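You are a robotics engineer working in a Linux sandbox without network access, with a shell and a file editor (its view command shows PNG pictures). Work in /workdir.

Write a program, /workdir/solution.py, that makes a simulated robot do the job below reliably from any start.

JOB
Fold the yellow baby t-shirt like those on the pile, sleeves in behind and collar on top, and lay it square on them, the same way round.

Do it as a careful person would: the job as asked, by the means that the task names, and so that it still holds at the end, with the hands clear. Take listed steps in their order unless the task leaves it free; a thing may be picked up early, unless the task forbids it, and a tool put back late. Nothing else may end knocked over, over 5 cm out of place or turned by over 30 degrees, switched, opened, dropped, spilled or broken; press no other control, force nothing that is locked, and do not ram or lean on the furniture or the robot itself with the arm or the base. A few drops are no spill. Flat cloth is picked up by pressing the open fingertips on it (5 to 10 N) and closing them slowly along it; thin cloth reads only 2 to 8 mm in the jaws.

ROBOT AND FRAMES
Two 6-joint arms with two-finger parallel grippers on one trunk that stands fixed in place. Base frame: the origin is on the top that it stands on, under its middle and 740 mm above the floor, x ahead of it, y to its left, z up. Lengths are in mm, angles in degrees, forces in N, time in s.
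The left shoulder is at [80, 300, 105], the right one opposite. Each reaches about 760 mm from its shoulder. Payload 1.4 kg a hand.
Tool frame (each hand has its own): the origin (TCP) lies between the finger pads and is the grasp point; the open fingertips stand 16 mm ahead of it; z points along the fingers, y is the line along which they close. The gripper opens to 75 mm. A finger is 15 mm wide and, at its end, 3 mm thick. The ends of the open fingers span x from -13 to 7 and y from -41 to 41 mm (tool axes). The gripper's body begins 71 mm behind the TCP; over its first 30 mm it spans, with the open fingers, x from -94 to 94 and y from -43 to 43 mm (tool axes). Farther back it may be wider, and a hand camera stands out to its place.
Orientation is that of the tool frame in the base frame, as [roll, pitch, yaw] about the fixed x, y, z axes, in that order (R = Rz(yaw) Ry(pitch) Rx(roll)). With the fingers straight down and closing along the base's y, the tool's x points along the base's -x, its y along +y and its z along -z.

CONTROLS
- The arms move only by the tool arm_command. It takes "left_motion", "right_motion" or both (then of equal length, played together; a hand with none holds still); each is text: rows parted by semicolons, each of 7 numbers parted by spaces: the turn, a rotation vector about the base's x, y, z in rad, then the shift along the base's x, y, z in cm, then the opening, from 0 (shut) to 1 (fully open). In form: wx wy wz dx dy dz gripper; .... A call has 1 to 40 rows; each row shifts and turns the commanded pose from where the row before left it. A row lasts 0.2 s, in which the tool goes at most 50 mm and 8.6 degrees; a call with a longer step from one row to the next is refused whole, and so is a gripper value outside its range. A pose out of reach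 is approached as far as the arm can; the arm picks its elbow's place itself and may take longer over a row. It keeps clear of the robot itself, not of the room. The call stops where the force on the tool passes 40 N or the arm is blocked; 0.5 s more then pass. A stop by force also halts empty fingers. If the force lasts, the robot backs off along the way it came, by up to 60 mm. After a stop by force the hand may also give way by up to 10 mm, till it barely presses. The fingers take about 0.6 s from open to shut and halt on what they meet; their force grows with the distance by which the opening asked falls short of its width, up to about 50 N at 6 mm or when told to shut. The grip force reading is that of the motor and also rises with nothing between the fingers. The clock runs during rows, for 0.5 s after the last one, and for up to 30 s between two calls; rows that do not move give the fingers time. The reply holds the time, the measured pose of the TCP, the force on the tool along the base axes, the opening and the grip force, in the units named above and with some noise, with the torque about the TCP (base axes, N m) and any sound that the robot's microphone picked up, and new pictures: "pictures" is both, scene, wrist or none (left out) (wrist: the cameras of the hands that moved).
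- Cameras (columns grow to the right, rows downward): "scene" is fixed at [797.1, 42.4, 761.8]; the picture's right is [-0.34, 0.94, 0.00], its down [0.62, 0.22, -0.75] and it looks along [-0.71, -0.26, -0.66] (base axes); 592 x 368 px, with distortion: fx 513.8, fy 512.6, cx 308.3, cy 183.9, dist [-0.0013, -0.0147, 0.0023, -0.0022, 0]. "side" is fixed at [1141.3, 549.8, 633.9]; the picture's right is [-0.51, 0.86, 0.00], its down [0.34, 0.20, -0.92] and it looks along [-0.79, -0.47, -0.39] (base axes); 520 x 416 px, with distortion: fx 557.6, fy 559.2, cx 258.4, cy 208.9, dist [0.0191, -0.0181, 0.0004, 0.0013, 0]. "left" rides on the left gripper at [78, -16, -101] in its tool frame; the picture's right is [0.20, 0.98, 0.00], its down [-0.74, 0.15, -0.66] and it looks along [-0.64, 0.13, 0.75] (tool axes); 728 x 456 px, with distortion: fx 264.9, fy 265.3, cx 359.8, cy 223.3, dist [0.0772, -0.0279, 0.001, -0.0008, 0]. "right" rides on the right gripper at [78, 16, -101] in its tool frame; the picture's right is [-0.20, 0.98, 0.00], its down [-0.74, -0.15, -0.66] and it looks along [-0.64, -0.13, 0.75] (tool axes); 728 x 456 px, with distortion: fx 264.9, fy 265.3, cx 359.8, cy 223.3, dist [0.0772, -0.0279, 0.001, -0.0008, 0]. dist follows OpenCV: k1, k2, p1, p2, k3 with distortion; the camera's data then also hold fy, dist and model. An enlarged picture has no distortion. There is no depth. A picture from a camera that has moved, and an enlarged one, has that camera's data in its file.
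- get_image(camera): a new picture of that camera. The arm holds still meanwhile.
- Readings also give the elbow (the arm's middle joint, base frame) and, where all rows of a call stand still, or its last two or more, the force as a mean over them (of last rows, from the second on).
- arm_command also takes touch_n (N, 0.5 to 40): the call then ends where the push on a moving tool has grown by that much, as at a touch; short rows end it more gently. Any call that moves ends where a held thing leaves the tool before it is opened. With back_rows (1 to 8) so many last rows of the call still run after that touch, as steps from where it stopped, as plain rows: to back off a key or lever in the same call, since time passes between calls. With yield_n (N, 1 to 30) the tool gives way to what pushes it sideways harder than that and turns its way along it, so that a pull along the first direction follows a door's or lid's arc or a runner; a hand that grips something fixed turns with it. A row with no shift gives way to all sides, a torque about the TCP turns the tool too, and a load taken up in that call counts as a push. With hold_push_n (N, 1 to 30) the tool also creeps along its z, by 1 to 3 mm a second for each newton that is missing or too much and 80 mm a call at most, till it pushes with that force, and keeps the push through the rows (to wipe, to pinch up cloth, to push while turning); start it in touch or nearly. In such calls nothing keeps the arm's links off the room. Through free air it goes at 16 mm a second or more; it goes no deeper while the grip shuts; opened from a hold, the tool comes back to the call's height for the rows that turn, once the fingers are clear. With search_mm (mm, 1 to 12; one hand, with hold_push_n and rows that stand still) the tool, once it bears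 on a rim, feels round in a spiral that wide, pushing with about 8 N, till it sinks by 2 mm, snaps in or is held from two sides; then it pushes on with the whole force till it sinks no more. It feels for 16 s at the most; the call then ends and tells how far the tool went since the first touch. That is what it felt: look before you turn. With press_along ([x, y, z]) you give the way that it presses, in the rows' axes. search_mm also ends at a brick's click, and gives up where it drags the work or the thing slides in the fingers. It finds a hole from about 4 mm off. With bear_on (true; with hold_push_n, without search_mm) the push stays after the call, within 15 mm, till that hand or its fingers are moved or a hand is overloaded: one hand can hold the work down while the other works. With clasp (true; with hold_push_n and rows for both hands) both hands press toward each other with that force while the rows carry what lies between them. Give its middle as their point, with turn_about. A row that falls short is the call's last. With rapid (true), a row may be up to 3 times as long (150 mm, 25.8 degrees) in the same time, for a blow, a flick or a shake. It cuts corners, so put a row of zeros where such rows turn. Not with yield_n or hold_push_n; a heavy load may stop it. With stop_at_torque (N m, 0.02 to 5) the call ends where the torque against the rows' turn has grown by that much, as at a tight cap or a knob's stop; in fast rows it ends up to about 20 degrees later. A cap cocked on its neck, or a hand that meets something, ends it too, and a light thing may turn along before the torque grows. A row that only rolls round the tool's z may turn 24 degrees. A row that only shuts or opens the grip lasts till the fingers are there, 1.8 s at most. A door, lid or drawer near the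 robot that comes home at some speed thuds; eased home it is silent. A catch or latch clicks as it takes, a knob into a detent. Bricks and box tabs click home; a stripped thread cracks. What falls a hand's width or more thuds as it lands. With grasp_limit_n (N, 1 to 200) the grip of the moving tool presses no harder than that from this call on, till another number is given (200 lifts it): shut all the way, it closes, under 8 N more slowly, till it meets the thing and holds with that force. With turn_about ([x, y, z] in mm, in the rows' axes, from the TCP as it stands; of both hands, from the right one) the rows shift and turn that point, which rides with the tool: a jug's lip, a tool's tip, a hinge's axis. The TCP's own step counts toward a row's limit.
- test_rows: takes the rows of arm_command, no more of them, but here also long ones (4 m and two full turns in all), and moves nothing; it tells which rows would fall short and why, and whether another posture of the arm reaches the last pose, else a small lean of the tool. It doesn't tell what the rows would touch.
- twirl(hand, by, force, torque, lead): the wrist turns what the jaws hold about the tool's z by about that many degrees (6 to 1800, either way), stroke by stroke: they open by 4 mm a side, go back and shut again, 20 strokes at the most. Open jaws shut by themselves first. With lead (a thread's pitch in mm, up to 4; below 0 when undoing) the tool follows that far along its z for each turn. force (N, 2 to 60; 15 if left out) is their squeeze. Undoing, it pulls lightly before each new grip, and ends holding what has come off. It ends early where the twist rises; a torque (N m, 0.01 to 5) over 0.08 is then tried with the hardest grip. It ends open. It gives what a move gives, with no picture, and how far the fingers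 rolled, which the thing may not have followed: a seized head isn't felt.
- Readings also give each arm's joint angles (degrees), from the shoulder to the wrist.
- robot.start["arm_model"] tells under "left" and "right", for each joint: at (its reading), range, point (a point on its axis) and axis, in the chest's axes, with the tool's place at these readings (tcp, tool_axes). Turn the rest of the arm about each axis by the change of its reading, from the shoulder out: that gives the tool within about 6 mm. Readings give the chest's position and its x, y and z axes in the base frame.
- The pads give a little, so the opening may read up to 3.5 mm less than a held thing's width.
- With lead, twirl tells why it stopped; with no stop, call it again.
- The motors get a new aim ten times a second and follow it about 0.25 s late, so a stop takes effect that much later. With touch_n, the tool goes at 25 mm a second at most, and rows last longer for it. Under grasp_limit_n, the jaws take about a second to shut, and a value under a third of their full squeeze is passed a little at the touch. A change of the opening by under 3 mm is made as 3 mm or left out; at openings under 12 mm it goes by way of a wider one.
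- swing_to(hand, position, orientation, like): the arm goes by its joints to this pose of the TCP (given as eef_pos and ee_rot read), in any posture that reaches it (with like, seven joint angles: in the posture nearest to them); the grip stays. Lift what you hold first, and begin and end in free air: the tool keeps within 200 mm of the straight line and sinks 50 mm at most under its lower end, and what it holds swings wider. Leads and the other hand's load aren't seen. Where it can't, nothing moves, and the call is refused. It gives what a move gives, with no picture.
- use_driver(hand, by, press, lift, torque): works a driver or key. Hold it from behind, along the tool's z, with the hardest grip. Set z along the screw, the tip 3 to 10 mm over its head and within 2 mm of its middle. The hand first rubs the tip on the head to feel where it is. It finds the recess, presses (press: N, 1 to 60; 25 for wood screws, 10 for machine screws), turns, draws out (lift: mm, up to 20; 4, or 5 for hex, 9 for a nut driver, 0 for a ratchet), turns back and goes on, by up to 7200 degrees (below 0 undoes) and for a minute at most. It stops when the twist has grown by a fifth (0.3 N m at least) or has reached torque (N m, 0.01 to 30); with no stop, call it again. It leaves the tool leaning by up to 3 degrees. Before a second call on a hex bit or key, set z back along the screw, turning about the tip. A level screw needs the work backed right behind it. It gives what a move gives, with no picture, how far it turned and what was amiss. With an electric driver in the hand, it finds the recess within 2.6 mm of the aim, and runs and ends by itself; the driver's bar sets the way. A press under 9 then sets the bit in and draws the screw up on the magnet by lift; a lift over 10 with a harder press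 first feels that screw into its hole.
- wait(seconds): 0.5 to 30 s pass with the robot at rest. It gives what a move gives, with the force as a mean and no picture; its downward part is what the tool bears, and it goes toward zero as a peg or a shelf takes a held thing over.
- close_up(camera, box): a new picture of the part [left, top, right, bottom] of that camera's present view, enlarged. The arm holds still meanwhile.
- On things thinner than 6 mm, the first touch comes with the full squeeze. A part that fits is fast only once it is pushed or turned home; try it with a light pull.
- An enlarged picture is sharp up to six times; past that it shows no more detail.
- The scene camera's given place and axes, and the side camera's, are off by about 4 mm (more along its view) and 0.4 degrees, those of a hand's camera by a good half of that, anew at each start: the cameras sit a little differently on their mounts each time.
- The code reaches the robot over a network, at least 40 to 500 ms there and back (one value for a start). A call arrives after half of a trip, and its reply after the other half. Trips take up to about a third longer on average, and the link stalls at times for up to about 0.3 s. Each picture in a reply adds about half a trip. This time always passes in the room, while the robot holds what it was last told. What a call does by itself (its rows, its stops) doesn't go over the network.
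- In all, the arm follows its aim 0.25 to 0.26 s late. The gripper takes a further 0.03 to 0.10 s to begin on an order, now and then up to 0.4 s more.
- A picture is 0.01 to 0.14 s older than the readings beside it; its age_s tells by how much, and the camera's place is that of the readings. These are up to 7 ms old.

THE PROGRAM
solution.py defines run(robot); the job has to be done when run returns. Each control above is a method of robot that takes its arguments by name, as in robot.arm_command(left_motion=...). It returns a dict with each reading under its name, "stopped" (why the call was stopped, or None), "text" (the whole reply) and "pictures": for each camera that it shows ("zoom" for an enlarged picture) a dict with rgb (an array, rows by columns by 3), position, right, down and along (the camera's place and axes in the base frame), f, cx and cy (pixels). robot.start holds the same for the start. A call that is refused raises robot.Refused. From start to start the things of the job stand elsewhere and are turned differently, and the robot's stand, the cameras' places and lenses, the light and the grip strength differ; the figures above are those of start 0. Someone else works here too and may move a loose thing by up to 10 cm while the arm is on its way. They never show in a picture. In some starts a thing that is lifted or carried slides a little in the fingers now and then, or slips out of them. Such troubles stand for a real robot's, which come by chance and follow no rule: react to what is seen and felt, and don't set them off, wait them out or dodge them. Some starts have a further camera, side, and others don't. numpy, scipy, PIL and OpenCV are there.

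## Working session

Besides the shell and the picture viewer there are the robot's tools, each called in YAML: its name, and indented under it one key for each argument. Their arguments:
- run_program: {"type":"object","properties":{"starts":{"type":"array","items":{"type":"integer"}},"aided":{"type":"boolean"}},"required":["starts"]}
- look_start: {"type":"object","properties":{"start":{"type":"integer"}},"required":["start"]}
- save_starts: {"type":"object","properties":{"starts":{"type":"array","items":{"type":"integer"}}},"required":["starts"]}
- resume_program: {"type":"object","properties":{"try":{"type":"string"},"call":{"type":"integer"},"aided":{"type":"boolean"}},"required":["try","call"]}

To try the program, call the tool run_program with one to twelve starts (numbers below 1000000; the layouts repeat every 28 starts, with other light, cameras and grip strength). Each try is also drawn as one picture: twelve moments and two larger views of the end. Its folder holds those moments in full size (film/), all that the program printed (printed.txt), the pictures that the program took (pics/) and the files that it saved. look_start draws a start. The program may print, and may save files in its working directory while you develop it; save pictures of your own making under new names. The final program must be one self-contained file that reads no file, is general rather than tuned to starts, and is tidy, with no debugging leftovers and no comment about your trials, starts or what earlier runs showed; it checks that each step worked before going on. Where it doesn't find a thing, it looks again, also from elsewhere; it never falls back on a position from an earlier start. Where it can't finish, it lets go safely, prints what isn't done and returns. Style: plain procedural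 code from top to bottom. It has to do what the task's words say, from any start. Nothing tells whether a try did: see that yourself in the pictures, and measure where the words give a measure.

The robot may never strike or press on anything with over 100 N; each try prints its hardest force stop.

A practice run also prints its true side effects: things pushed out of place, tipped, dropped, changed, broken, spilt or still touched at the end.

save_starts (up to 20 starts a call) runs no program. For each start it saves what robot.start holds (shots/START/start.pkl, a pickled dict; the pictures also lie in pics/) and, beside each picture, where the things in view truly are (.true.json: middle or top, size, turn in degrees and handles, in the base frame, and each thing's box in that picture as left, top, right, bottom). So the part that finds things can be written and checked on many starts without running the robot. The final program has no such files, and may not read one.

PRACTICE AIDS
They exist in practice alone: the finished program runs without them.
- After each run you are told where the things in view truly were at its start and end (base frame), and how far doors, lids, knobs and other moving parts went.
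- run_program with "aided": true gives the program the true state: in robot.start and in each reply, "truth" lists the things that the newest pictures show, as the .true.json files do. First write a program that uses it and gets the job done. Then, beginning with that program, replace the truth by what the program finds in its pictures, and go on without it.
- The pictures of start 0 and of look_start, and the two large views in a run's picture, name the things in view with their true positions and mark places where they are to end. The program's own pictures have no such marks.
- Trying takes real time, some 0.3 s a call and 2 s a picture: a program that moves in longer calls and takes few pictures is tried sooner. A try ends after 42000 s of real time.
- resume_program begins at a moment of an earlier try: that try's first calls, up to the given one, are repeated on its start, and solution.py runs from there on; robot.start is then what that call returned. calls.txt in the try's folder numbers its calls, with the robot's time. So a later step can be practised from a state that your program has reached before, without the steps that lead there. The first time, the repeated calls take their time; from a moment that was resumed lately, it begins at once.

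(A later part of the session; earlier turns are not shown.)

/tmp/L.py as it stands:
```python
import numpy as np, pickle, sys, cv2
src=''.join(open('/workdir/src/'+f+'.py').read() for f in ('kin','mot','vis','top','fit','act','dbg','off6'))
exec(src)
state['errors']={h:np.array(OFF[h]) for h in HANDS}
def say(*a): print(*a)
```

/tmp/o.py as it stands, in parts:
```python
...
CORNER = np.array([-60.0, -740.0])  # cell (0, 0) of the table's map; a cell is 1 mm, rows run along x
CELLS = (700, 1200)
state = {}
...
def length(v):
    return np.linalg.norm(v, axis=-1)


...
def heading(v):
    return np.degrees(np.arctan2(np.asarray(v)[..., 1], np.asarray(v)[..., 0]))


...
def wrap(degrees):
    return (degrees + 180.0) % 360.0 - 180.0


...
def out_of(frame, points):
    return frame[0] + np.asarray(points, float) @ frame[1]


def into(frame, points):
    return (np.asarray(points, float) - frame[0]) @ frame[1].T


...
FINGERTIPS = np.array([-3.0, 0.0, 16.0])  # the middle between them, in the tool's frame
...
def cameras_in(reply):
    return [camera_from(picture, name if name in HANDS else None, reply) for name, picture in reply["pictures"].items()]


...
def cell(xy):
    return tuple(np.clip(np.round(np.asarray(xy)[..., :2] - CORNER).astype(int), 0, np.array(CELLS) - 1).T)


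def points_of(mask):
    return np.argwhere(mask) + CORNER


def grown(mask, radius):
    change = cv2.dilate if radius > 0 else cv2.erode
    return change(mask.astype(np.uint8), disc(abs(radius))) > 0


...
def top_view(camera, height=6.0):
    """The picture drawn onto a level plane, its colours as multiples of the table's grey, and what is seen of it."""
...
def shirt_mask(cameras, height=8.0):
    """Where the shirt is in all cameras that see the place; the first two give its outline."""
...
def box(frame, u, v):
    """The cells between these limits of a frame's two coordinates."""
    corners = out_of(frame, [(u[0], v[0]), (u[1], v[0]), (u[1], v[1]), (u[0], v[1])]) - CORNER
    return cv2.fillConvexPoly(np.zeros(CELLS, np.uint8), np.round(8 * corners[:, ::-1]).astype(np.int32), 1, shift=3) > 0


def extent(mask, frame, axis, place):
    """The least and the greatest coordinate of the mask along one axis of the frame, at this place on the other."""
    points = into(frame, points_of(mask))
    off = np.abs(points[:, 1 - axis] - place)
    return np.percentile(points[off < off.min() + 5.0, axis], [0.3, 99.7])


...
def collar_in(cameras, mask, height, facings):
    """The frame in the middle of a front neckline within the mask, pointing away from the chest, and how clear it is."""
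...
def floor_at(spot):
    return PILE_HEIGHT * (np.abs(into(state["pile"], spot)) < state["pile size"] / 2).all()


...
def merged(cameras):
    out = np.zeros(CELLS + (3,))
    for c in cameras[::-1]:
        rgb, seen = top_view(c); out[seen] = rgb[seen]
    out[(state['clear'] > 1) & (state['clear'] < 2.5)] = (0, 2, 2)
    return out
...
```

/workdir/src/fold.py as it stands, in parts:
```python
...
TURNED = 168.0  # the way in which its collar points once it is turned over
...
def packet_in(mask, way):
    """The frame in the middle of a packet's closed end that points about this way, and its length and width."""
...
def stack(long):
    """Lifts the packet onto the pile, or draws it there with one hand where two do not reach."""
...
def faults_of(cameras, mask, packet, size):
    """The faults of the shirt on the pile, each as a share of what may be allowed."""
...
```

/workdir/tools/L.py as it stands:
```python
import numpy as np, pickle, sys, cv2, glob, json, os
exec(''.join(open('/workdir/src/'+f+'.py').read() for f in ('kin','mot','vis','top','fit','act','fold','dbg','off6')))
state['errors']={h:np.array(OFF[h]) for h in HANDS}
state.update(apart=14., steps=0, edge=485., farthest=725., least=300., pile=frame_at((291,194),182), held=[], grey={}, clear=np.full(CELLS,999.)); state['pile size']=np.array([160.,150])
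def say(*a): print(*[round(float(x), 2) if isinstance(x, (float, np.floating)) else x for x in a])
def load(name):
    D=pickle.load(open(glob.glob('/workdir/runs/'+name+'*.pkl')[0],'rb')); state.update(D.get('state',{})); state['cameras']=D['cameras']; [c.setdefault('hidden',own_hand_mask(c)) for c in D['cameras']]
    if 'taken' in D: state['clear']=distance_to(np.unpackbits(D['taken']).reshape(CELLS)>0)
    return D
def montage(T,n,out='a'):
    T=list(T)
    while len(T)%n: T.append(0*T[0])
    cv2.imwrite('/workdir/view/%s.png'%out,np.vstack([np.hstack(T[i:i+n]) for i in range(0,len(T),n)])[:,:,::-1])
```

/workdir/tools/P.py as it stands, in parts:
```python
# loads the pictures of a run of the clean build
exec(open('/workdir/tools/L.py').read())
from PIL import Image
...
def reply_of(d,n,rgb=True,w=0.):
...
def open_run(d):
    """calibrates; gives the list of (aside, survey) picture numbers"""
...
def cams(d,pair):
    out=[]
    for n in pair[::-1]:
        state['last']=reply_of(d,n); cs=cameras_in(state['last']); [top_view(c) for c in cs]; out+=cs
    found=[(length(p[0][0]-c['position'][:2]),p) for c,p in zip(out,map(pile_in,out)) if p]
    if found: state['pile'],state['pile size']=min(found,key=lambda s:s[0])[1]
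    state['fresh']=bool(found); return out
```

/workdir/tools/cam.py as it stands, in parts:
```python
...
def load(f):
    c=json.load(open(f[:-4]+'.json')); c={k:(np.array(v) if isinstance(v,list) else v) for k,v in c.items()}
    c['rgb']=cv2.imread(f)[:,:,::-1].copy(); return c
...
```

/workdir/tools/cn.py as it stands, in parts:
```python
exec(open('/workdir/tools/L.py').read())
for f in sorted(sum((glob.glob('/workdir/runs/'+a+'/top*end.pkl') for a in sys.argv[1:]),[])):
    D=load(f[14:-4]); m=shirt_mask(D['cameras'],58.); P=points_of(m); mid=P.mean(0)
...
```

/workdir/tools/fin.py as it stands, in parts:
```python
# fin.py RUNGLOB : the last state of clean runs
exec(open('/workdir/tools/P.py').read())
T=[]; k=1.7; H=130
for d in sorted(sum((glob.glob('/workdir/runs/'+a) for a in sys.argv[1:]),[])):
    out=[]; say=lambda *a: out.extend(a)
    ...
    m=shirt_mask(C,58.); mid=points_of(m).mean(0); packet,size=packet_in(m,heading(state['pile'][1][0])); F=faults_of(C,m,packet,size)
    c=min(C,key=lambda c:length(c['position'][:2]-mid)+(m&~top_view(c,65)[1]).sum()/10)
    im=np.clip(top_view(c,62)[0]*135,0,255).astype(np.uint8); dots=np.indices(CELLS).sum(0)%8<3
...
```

View /workdir/view/a.png

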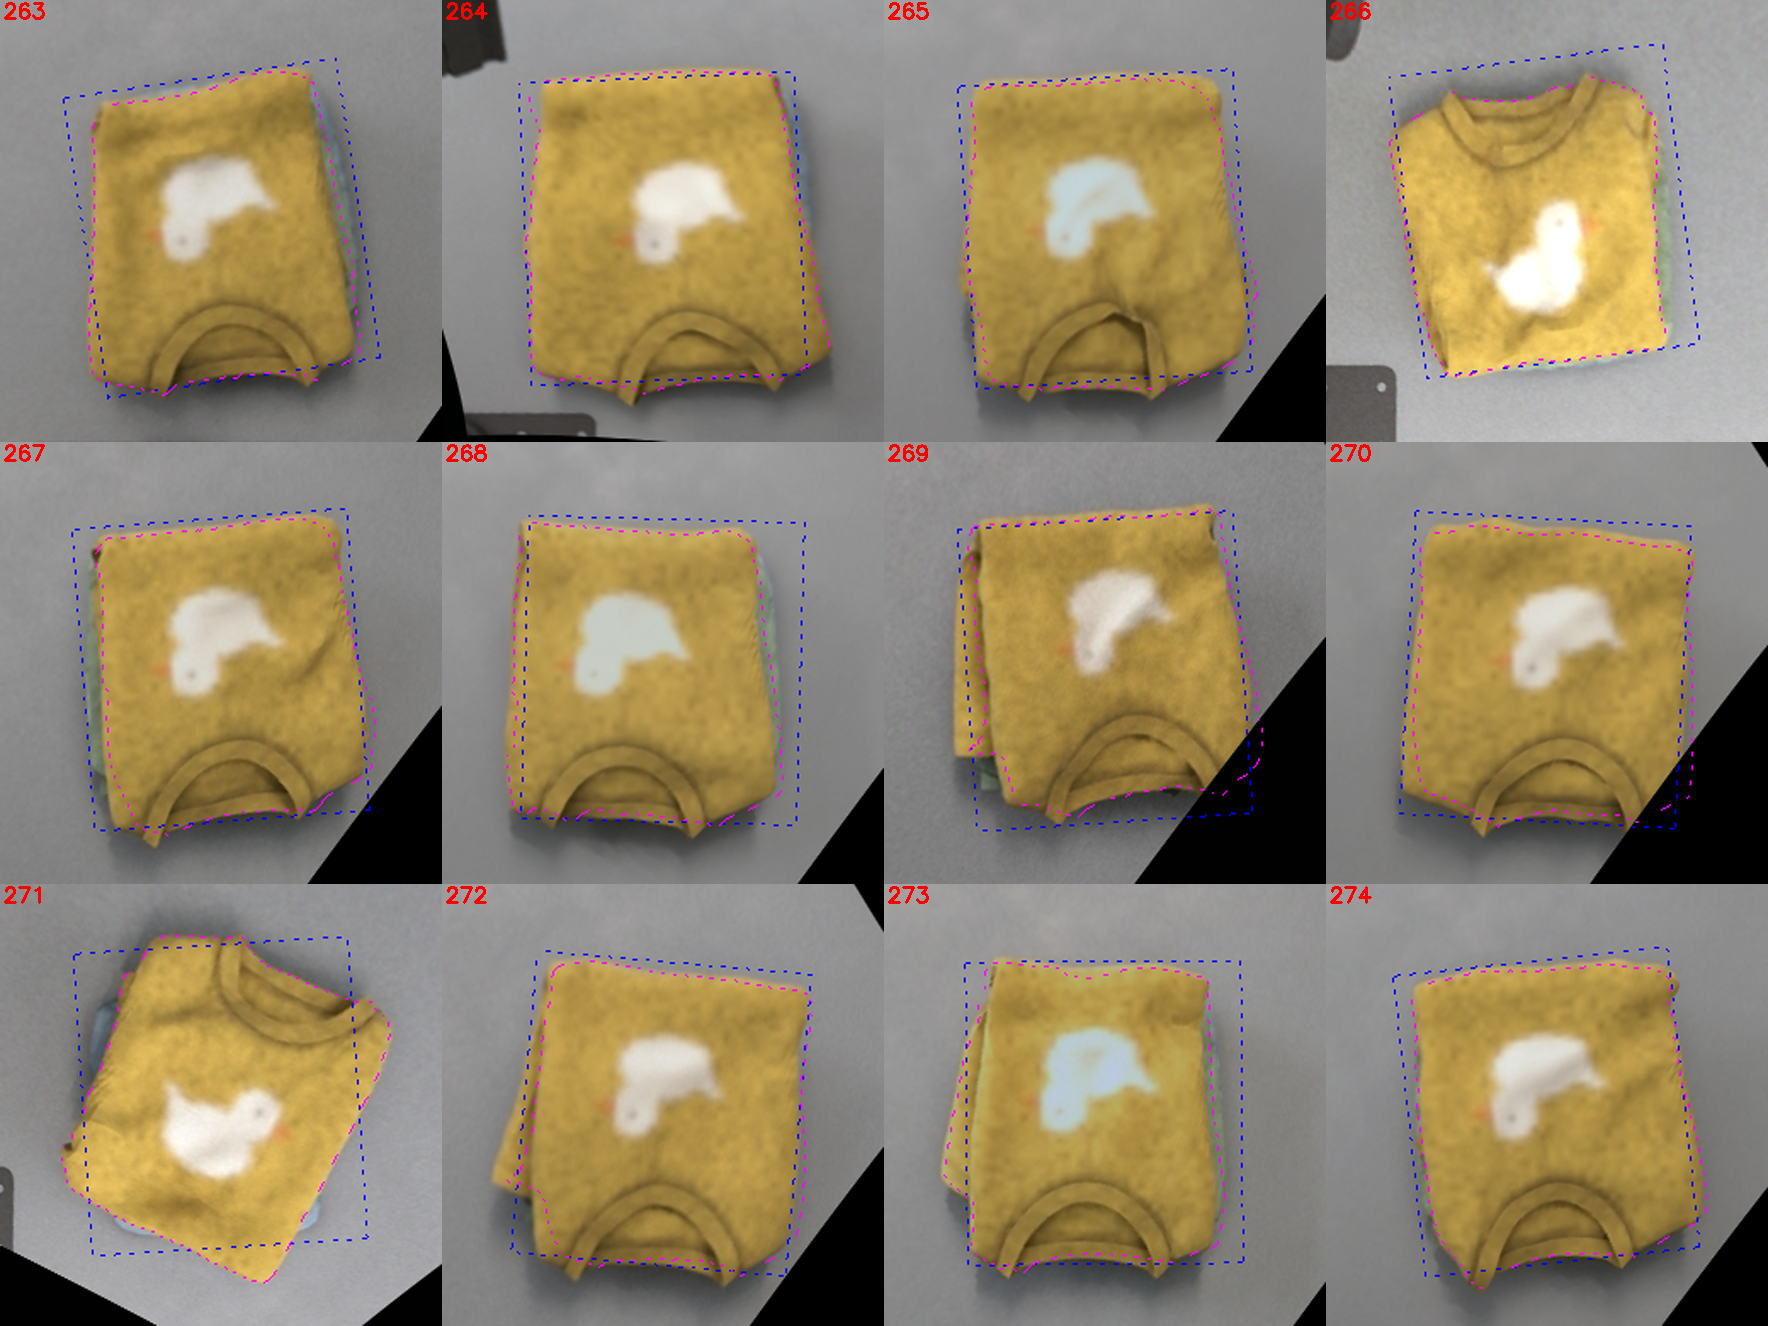

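```bash
cd /workdir; cat > tools/story.py <<'EOF'
# story.py RUN : every look of a clean run; saves pickles of the states with the shirt on the pile
exec(open('/workdir/tools/P.py').read())
for d in sorted(sum((glob.glob('/workdir/runs/'+a) for a in sys.argv[1:]),[])):
    out=[]; say=lambda *a: out.extend(a); T=[]
    for i,p in enumerate(open_run(d)):
        C=cams(d,p); m=shirt_mask(C,8.); mid=points_of(m).mean(0)
        im=np.clip(merged(C)*125,0,255).astype(np.uint8); q=cell(mid); H=215
        im=cv2.resize(np.pad(im,((H,H),(H,H),(0,0)))[q[0]:q[0]+2*H,q[1]:q[1]+2*H][::-1,::-1],(184,184),interpolation=cv2.INTER_AREA); cv2.putText(im,str(i+1),(2,12),0,.45,(255,0,0),1); T.append(im)
        if 'pile' in state and floor_at(mid):
            m=shirt_mask(C,58.); packet,size=packet_in(m,heading(state['pile'][1][0])); out.clear(); faults_of(C,m,packet,size)
            print(d[-3:],i+1,p,'pile',state['pile'][0],round(heading(state['pile'][1][0])),'packet',round(heading(packet[1][0])),size,out[1],out[3])
            pickle.dump(dict(cameras=C,state={k:v for k,v in state.items() if k not in('last','cameras','clear')}),open(d+'/top%02d_end.pkl'%(i+1),'wb'))
    montage(T,10,'s'+d[-3:])
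EOF
(timeout 570 python3 tools/story.py 078_start271 078_start272 078_start273 078_start266 078_start269 078_start263 > /tmp/1.txt &  timeout 570 python3 tools/story.py 078_start265 078_start264 078_start26[78] 078_start27[04] > /tmp/2.txt; wait); cat /tmp/1.txt /tmp/2.txt | sed 's/\.\([] ]\)/\1/g; s/  */ /g'
```

```text
263 10 (132, 133) pile [247 265] -171 packet -171 [178 157] [-3 6 6 -9] [38 44 31 54 4 67 -4 15 27 48 0]
266 16 (188, 189) pile [ 185 -505] 7 packet 7 [162 153] [ 0 -14 -11 4] [24 68 73 37 5 12 74 13 49 25 0]
269 31 (357, 358) pile [273 143] -176 packet -173 [171 163] [ 1 -6 -6 9] [50 31 35 48 24 25 -5 60 20 18 62]
271 18 (220, 221) pile [ 137 -539] 3 packet -6 [181 171] [ 0 10 11 6] [ 62 -1 58 47 91 28 60 122 62 109 0]
271 19 (222, 224) pile [ 137 -539] 3 packet -6 [181 171] [ 3 8 11 6] [ 65 -12 59 48 94 28 56 124 62 105 0]
271 32 (357, 358) pile [ 141 -538] -4 packet -13 [182 160] [ 25 -14 8 -9] [148 65 43 59 83 78 7 175 10 82 65]
271 33 (359, 360) pile [ 141 -538] -4 packet -13 [182 160] [ 27 -16 9 -10] [159 74 43 59 88 79 7 177 7 80 67]
271 34 (362, 363) pile [ 141 -538] -4 packet -13 [182 160] [ 25 -14 8 -9] [148 66 43 60 84 79 10 175 8 81 69]
271 44 (468, 469) pile [ 135 -539] -5 packet -24 [183 179] [12 8 19 3] [112 -16 84 89 189 186 26 247 19 164 71]
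271 45 (470, 471) pile [ 135 -539] -5 packet -25 [183 180] [14 7 20 2] [116 -12 86 90 195 191 28 248 17 170 70]
271 58 (607, 608) pile [ 137 -539] -15 packet -25 [176 155] [10 1 5 -2] [ 56 11 39 33 101 28 21 106 16 64 0]
272 11 (140, 141) pile [303 162] 175 packet 175 [174 166] [-2 0 1 5] [ 32 12 19 46 5 34 17 6 -22 4 0]
273 12 (149, 150) pile [310 208] -179 packet -177 [178 159] [ -1 1 12 -12] [68 57 20 60 17 56 -3 27 -0 18 0]
264 22 (245, 246) pile [227 145] -179 packet -178 [184 172] [ 4 5 -2 14] [83 10 36 47 7 62 29 75 25 2 0]
265 13 (166, 167) pile [303 166] -177 packet -177 [177 169] [ 7 -6 -8 16] [94 38 18 67 7 49 -5 34 -1 43 61]
265 14 (168, 170) pile [303 166] -177 packet -178 [177 168] [ 7 -6 -8 15] [91 37 16 68 10 50 -6 33 -0 42 0]
265 67 (723, 724) pile [303 166] -177 packet -175 [182 164] [-1 6 1 4] [34 5 12 45 14 34 39 27 14 16 0]
267 19 (229, 230) pile [289 167] -175 packet -171 [173 154] [ -4 3 -12 7] [41 59 42 37 37 17 2 25 -6 29 0]
268 11 (142, 143) pile [301 191] 180 packet 179 [171 158] [ -4 0 9 -11] [51 53 30 36 12 40 5 68 9 9 67]
270 13 (158, 159) pile [276 144] 177 packet 179 [170 162] [-6 -1 -4 8] [47 29 39 28 20 18 -1 52 0 24 0]
274 12 (159, 160) pile [283 180] -174 packet -173 [178 161] [-4 6 -5 7] [ 40 25 12 42 5 35 -20 36 -5 28 0]
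```

View /workdir/view/s271.png

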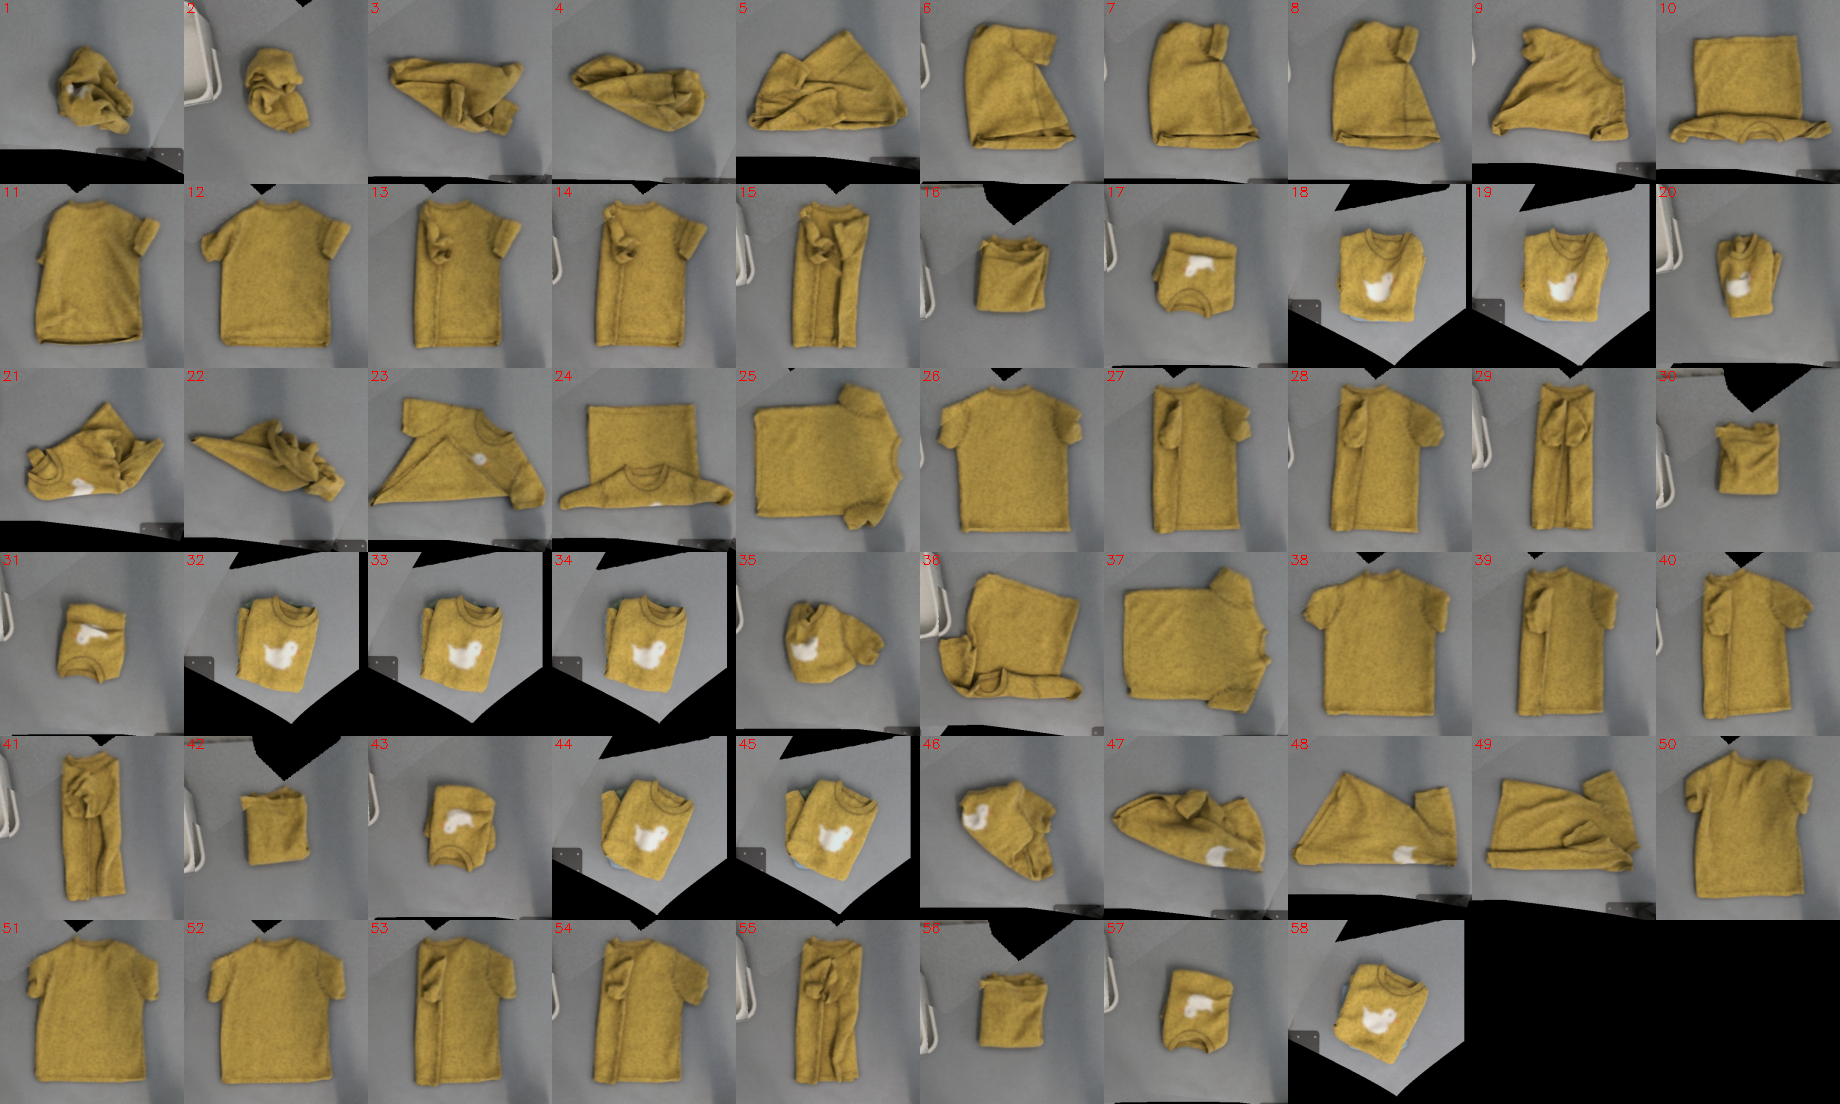

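View /workdir/view/s265.png

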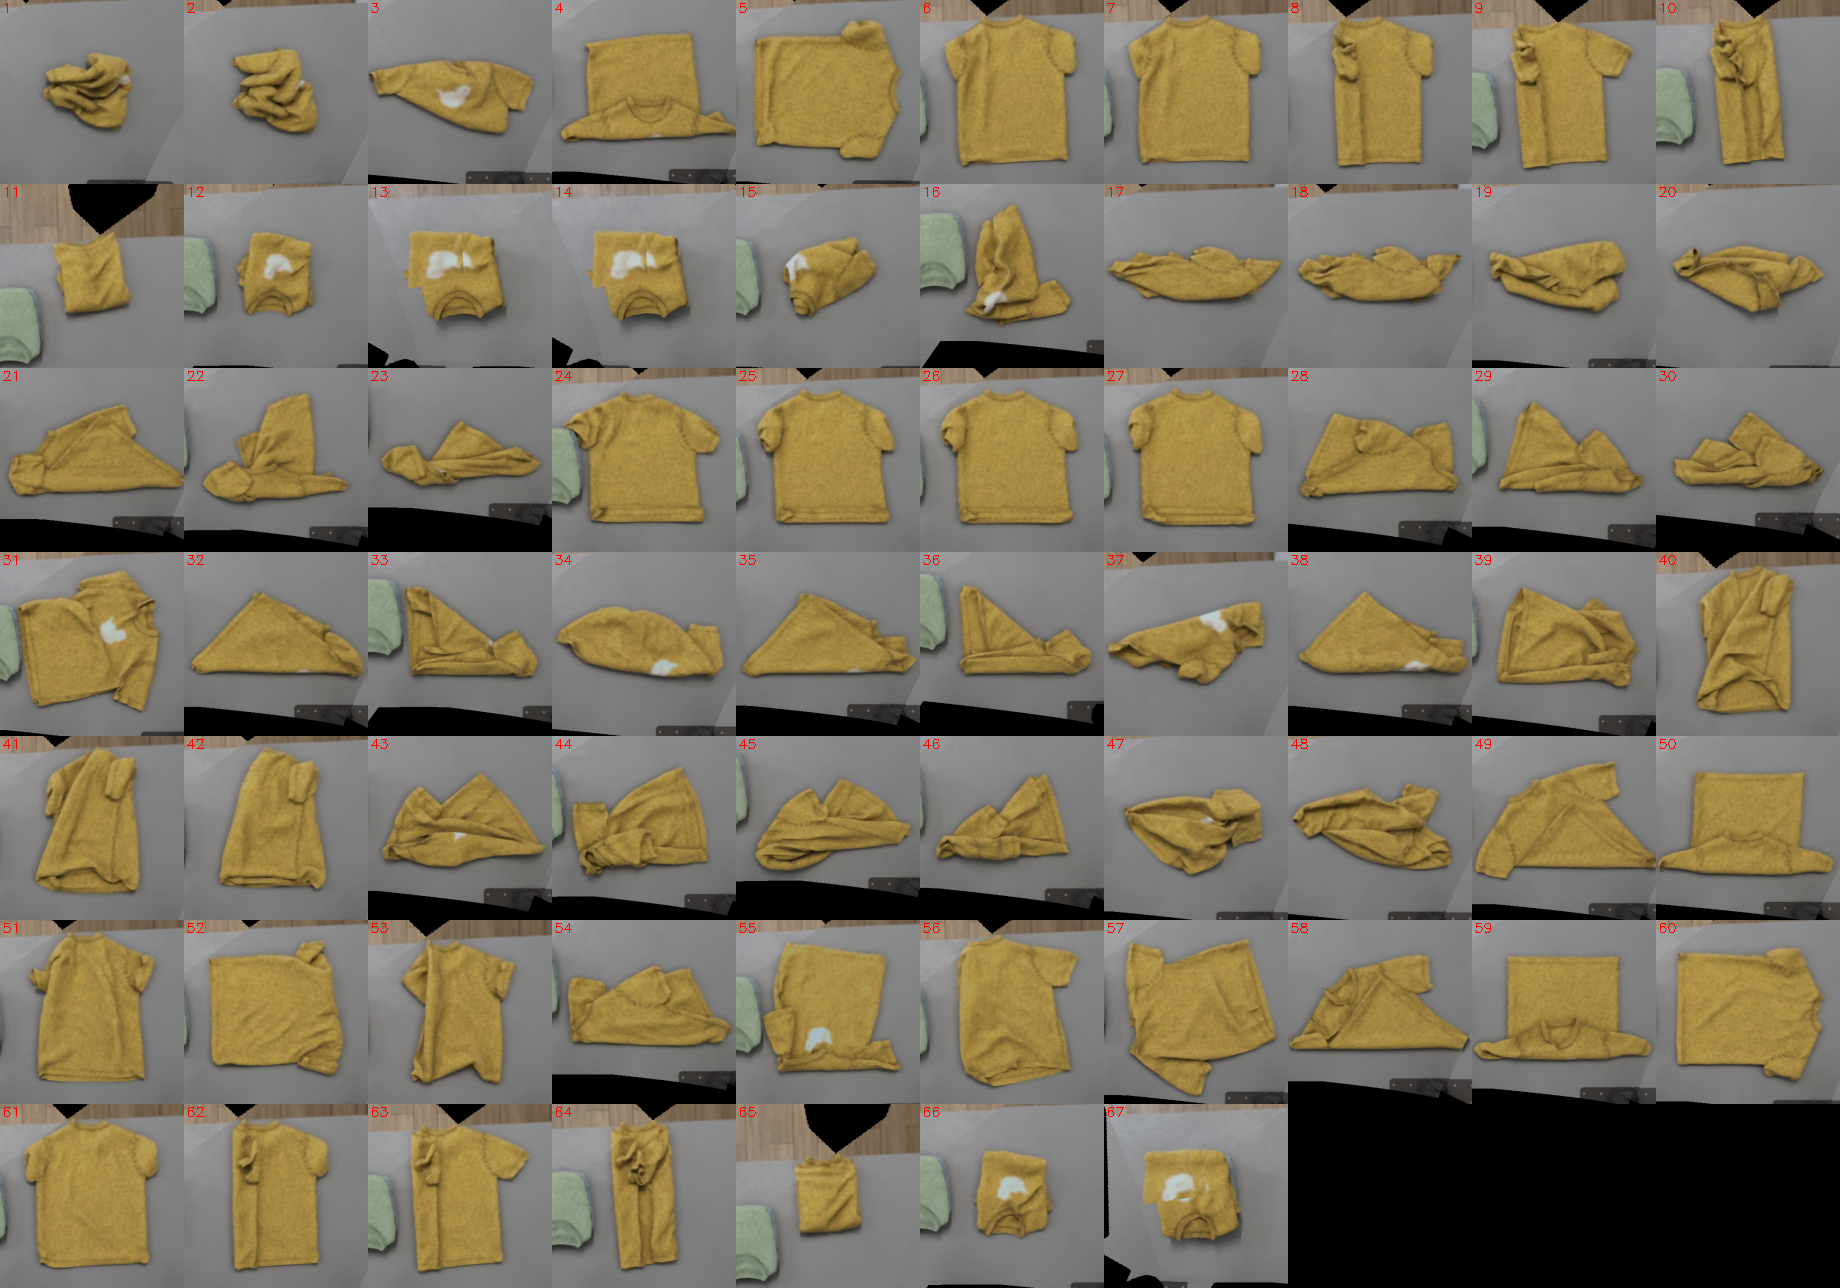

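```bash
cd /workdir; cat > tools/hl.py <<'EOF'
# hauls: packet before, at the pause, result
exec(open('/workdir/tools/P.py').read())
say=lambda *a:None
def crop(rgb,frame,marks=(),H=135,k=1.1):
    uv=np.stack(np.meshgrid(np.arange(H,-H,-1/k),np.arange(H*.77,-H*.77,-1/k),indexing='ij'),-1); q=(out_of(frame,uv)-CORNER).astype(np.float32)
    im=cv2.remap(np.clip(rgb*120,0,255).astype(np.uint8),q[...,1],q[...,0],cv2.INTER_LINEAR); im[::6,im.shape[1]//2]=(0,0,255)
    for m in marks: u,v=into(frame,m[:2]); cv2.circle(im,(int((H*.77-v)*k),int((H-u)*k)),3,(255,0,0),-1)
    return im
R=[]
def show(tag,C,hold,E,pile):
    m=shirt_mask(C,18.); packet,size=packet_in(m,TURNED); cen=into(packet,points_of(m)).mean(0)
    p,a=hold['tool']; tip=p+a@FINGERTIPS; m2=shirt_mask(E,58.); p2,s2=packet_in(m2,heading(pile[1][0]))
    col=collar_in(C,m,25.,heading(packet[1][0])+np.array([-15.,0,15]))[0]
    print(tag,'packet',packet[0],round(heading(packet[1][0])),size,'centroid',cen,'collar',into(packet,col[0]),'ends',extent(m,packet,1,30.),extent(m,packet,1,130.),'| pile',round(heading(pile[1][0])),'tip',into(pile,tip[:2]),'yaw',round(wrap(2*(heading(a[:2,1])-heading(pile[1][0])))/2),'lean',np.degrees(pile[1]@a[:2,2]),'| turn',round(wrap(heading(p2[1][0])-heading(pile[1][0]))),'end',into(pile,p2[0]),'tip in packet',into(p2,tip[:2])[1].round())
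    R.append(np.vstack([crop(top_view(C[0],22)[0],(out_of(packet,(85,0)),packet[1]),[out_of(packet,(18,0))]),crop(top_view(hold,55)[0],pile,[tip]),crop(top_view(E[3],62)[0],pile,[tip])]))
for r,n in (('076_start243',10),('076_start247',14),('077_start259',11)):
    hold=load('%s/top%02d'%(r,n+1))['cameras'][2]; E=load('%s/top%02d'%(r,n+2))['cameras']; C=load('%s/top%02d'%(r,n))['cameras']; show(r[-3:],C,hold,E,state['pile'])
for r,ns in (('078_start266',[16]),('078_start271',[18,32,44,58])):
    d='/workdir/runs/'+r; P=open_run(d)
    for n in ns:
        C=cams(d,P[n-2]); pile=state['pile']; k=next(k for k in range(P[n-2][1],P[n-1][0]) if os.path.exists('%s/pics/%03d_right.json'%(d,k)) and not os.path.exists('%s/pics/%03d_left.json'%(d,k)))
        os.system('cd %s/pics; ln -s %03d_left.json %03d_left.json; ln -s %03d_left.png %03d_left.png'%(d,k-1,k,k-1,k)); state['last']=reply_of(d,k); os.system('rm %s/pics/%03d_left.*'%(d,k))
        hold=cameras_in(state['last'])[1]; top_view(hold); show(r[-3:],C,hold,cams(d,P[n-1]),pile)
montage(R,8)
EOF
python3 tools/hl.py | sed 's/\.\([] ]\)/\1/g; s/  */ /g'
```

```text
243 packet [391 -64] 176 [179 169] centroid [88 -3] collar [180 -12] ends [-80 75] [-81 86] | pile 4 tip [-45 5] yaw 2 lean [ 18 -11] | turn -5 end [-74 11] tip in packet -3.0
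247 packet [400 -66] 175 [169 136] centroid [80 -1] collar [170 1] ends [-70 66] [-65 67] | pile -1 tip [-46 4] yaw 0 lean [19 -8] | turn -10 end [-80 19] tip in packet -8.0
259 packet [387 -69] 170 [170 159] centroid [81 -0] collar [174 8] ends [-76 75] [-74 81] | pile 1 tip [-48 9] yaw 5 lean [18 -5] | turn -4 end [-88 7] tip in packet 4.0
266 packet [381 -64] 174 [154 157] centroid [76 -0] collar [162 5] ends [-71 64] [-77 79] | pile 7 tip [-49 3] yaw 0 lean [17 -9] | turn 1 end [-82 9] tip in packet -5.0
271 packet [388 -70] 171 [174 177] centroid [88 -2] collar [174 1] ends [-79 74] [-85 88] | pile 3 tip [-46 6] yaw 3 lean [ 19 -11] | turn -9 end [-79 16] tip in packet -5.0
271 packet [386 -65] 172 [164 142] centroid [80 -1] collar [166 -16] ends [-68 63] [-68 69] | pile -4 tip [-49 1] yaw 2 lean [19 -7] | turn -8 end [-104 5] tip in packet 4.0
271 packet [397 -66] 176 [183 150] centroid [91 -1] collar [186 -13] ends [-67 68] [-65 77] | pile -5 tip [-49 3] yaw 3 lean [ 18 -11] | turn -19 end [-79 26] tip in packet -12.0
271 packet [395 -63] 172 [176 145] centroid [87 -1] collar [183 -2] ends [-69 70] [-71 74] | pile -15 tip [-46 1] yaw 1 lean [19 -4] | turn -10 end [-84 14] tip in packet -6.0
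```

View /workdir/view/a.png

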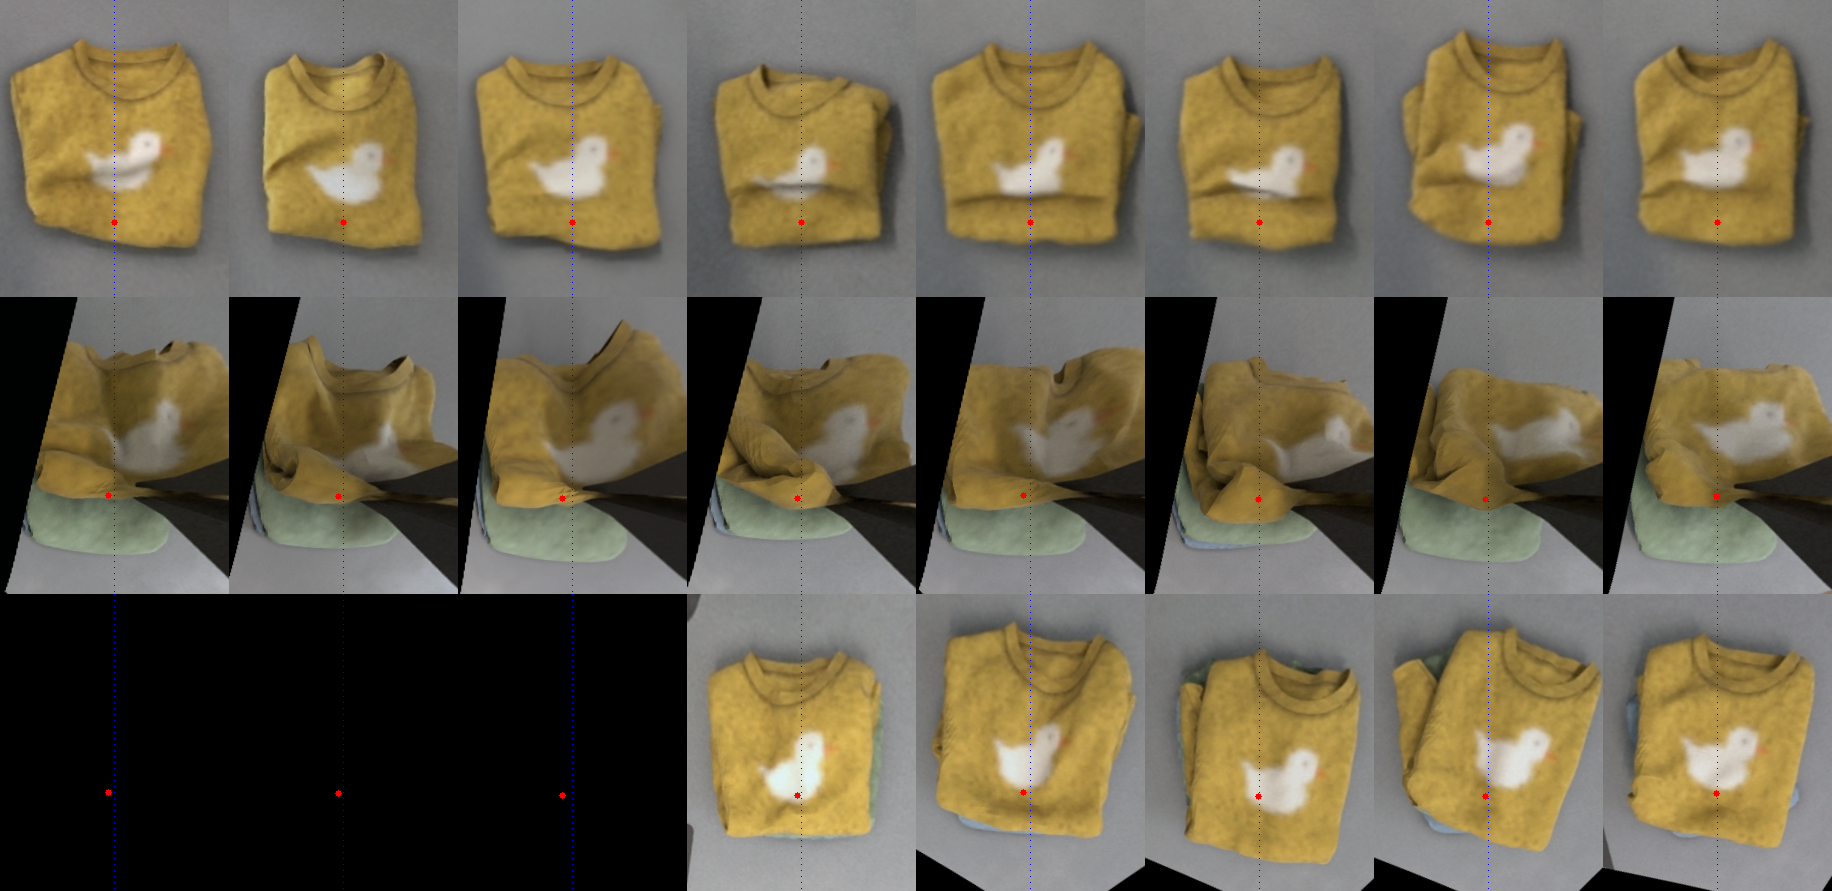

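```bash
cd /workdir; cat > tools/so.py <<'EOF'
exec(open('/workdir/tools/L.py').read())
T=[]
for d in sorted(sum((glob.glob('/workdir/runs/'+a) for a in sys.argv[1:]),[])):
    f=sorted(glob.glob(d+'/top*end.pkl'))[-1]; D=load(f[14:-4]); C=D['cameras']; hi=shirt_mask(C,58.); m=hi|shirt_mask(C,46.); pile=(out_of(state['pile'],(5,0)),state['pile'][1]); o=[]
    for mask in (hi,m):
        packet,size=packet_in(mask,heading(pile[1][0])); P=points_of(mask); own=into((P.mean(0),packet[1]),P)
        o+=[size,(np.percentile(into(pile,P),[.2,99.8],axis=0)*[[-1],[1]]-(89,81.5)).T.ravel(),(np.abs(np.percentile(own,[.05,99.95],axis=0))-3**.5*own.std(0)).T.ravel(),round(mask.sum()/size.prod(),2),'|']
    print(d[-3:],*o)
    ims=[]
    for s in (1,-1):
        e=out_of(pile,(30,s*80)); c=max(C,key=lambda c:min(s*into(pile,c['position'][:2])[1],200)-length(c['position'][:2]-e)/10-1000*(not top_view(c,46)[1][cell(e)]))
        im=np.clip(top_view(c,46)[0]*135,0,255).astype(np.uint8); dots=np.indices(CELLS).sum(0)%8<3; im[m&~grown(m,-1)&dots]=(255,0,255); pb=box(pile,(-89,89),(-81.5,81.5)); im[pb&~grown(pb,-1)&dots]=(0,0,255)
        uv=np.stack(np.meshgrid(np.arange(-115,115,.75),np.arange(-115,115,.75),indexing='ij'),-1); q=(out_of(pile,uv)-CORNER).astype(np.float32); ims.append(cv2.remap(im,q[...,1],q[...,0],cv2.INTER_LINEAR))
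    im=np.where(uv[...,1:]>0,*ims).copy(); cv2.putText(im,d[-3:],(3,15),0,.55,(255,0,0),2); T.append(im)
montage(T,6)
EOF
python3 tools/so.py '077*' '078*' | sed 's/\.\([] ]\)/\1/g; s/  */ /g'
```

```text
251 [177 163] [-2 5 12 -9] [4 3 5 4] 0.95 | [183 166] [-0 7 15 -8] [5 4 4 5] 0.94 |
252 [168 143] [ -4 -5 -18 1] [2 4 3 2] 0.96 | [175 147] [ -2 0 -11 1] [2 6 2 2] 0.96 |
253 [175 173] [-5 3 4 5] [ 4 6 13 10] 0.88 | [184 173] [-2 6 6 5] [ 7 7 10 7] 0.89 |
254 [177 160] [-3 -0 4 -7] [7 5 5 9] 0.9 | [182 161] [-0 4 6 -7] [7 7 5 9] 0.91 |
255 [181 174] [ 2 3 12 -1] [ 4 5 8 11] 0.89 | [187 177] [ 5 6 15 -1] [ 5 7 5 11] 0.91 |
256 [179 161] [ 7 -2 4 -8] [7 8 7 6] 0.9 | [184 162] [ 8 1 6 -8] [7 8 7 5] 0.89 |
257 [170 156] [-9 3 0 -6] [ 4 5 14 2] 0.9 | [176 157] [-7 6 2 -6] [ 4 7 11 2] 0.91 |
258 [186 154] [ 1 4 -8 3] [5 6 4 6] 0.92 | [192 161] [ 5 8 -3 4] [6 6 6 7] 0.91 |
259 [176 167] [ 4 -4 4 -0] [6 4 7 8] 0.9 | [182 171] [ 7 -2 7 1] [7 4 9 7] 0.9 |
260 [179 154] [ 6 -5 -12 3] [4 5 2 8] 0.93 | [184 157] [ 8 -1 -9 3] [4 5 3 9] 0.92 |
261 [175 177] [-4 3 6 9] [ 4 5 10 5] 0.92 | [181 182] [-1 5 11 9] [ 5 6 12 7] 0.9 |
262 [175 159] [-0 -0 -3 -3] [6 3 4 8] 0.92 | [181 161] [ 1 5 -1 -3] [5 4 4 8] 0.92 |
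263 [178 157] [ -4 5 5 -11] [ 7 5 11 1] 0.9 | [184 160] [ -1 8 8 -11] [ 8 5 11 1] 0.9 |
264 [184 172] [ 3 4 -4 13] [ 5 3 3 11] 0.92 | [190 176] [ 4 8 1 13] [ 5 3 3 11] 0.91 |
265 [182 164] [-2 5 -0 2] [6 4 5 8] 0.92 | [187 170] [2 7 4 3] [ 6 5 5 10] 0.91 |
266 [162 153] [ -1 -15 -12 3] [3 4 5 4] 0.93 | [167 158] [ -1 -11 -11 6] [3 4 6 4] 0.93 |
267 [173 154] [ -5 2 -14 6] [4 4 4 6] 0.93 | [180 161] [-2 6 -9 7] [ 3 8 1 10] 0.92 |
268 [171 158] [ -5 -1 7 -13] [4 2 1 8] 0.93 | [177 161] [ -3 3 10 -13] [4 5 1 8] 0.93 |
269 [171 163] [-0 -7 -7 7] [4 6 9 5] 0.91 | [176 171] [ 2 -5 2 7] [5 8 8 5] 0.91 |
270 [170 162] [-7 -2 -6 7] [5 7 2 3] 0.95 | [175 168] [-5 2 -2 7] [3 9 1 5] 0.94 |
271 [176 155] [ 9 0 4 -4] [3 4 2 8] 0.94 | [181 160] [11 3 6 -1] [3 5 2 8] 0.94 |
272 [174 166] [-3 -1 -1 4] [ 3 6 12 4] 0.92 | [179 175] [-2 3 8 4] [4 8 8 5] 0.92 |
273 [178 159] [ -2 0 10 -13] [10 4 11 2] 0.89 | [183 160] [ 1 3 12 -13] [ 9 6 11 2] 0.89 |
274 [178 161] [-5 5 -7 5] [ 4 10 1 6] 0.92 | [184 165] [-1 8 -3 5] [5 9 2 7] 0.92 |
```

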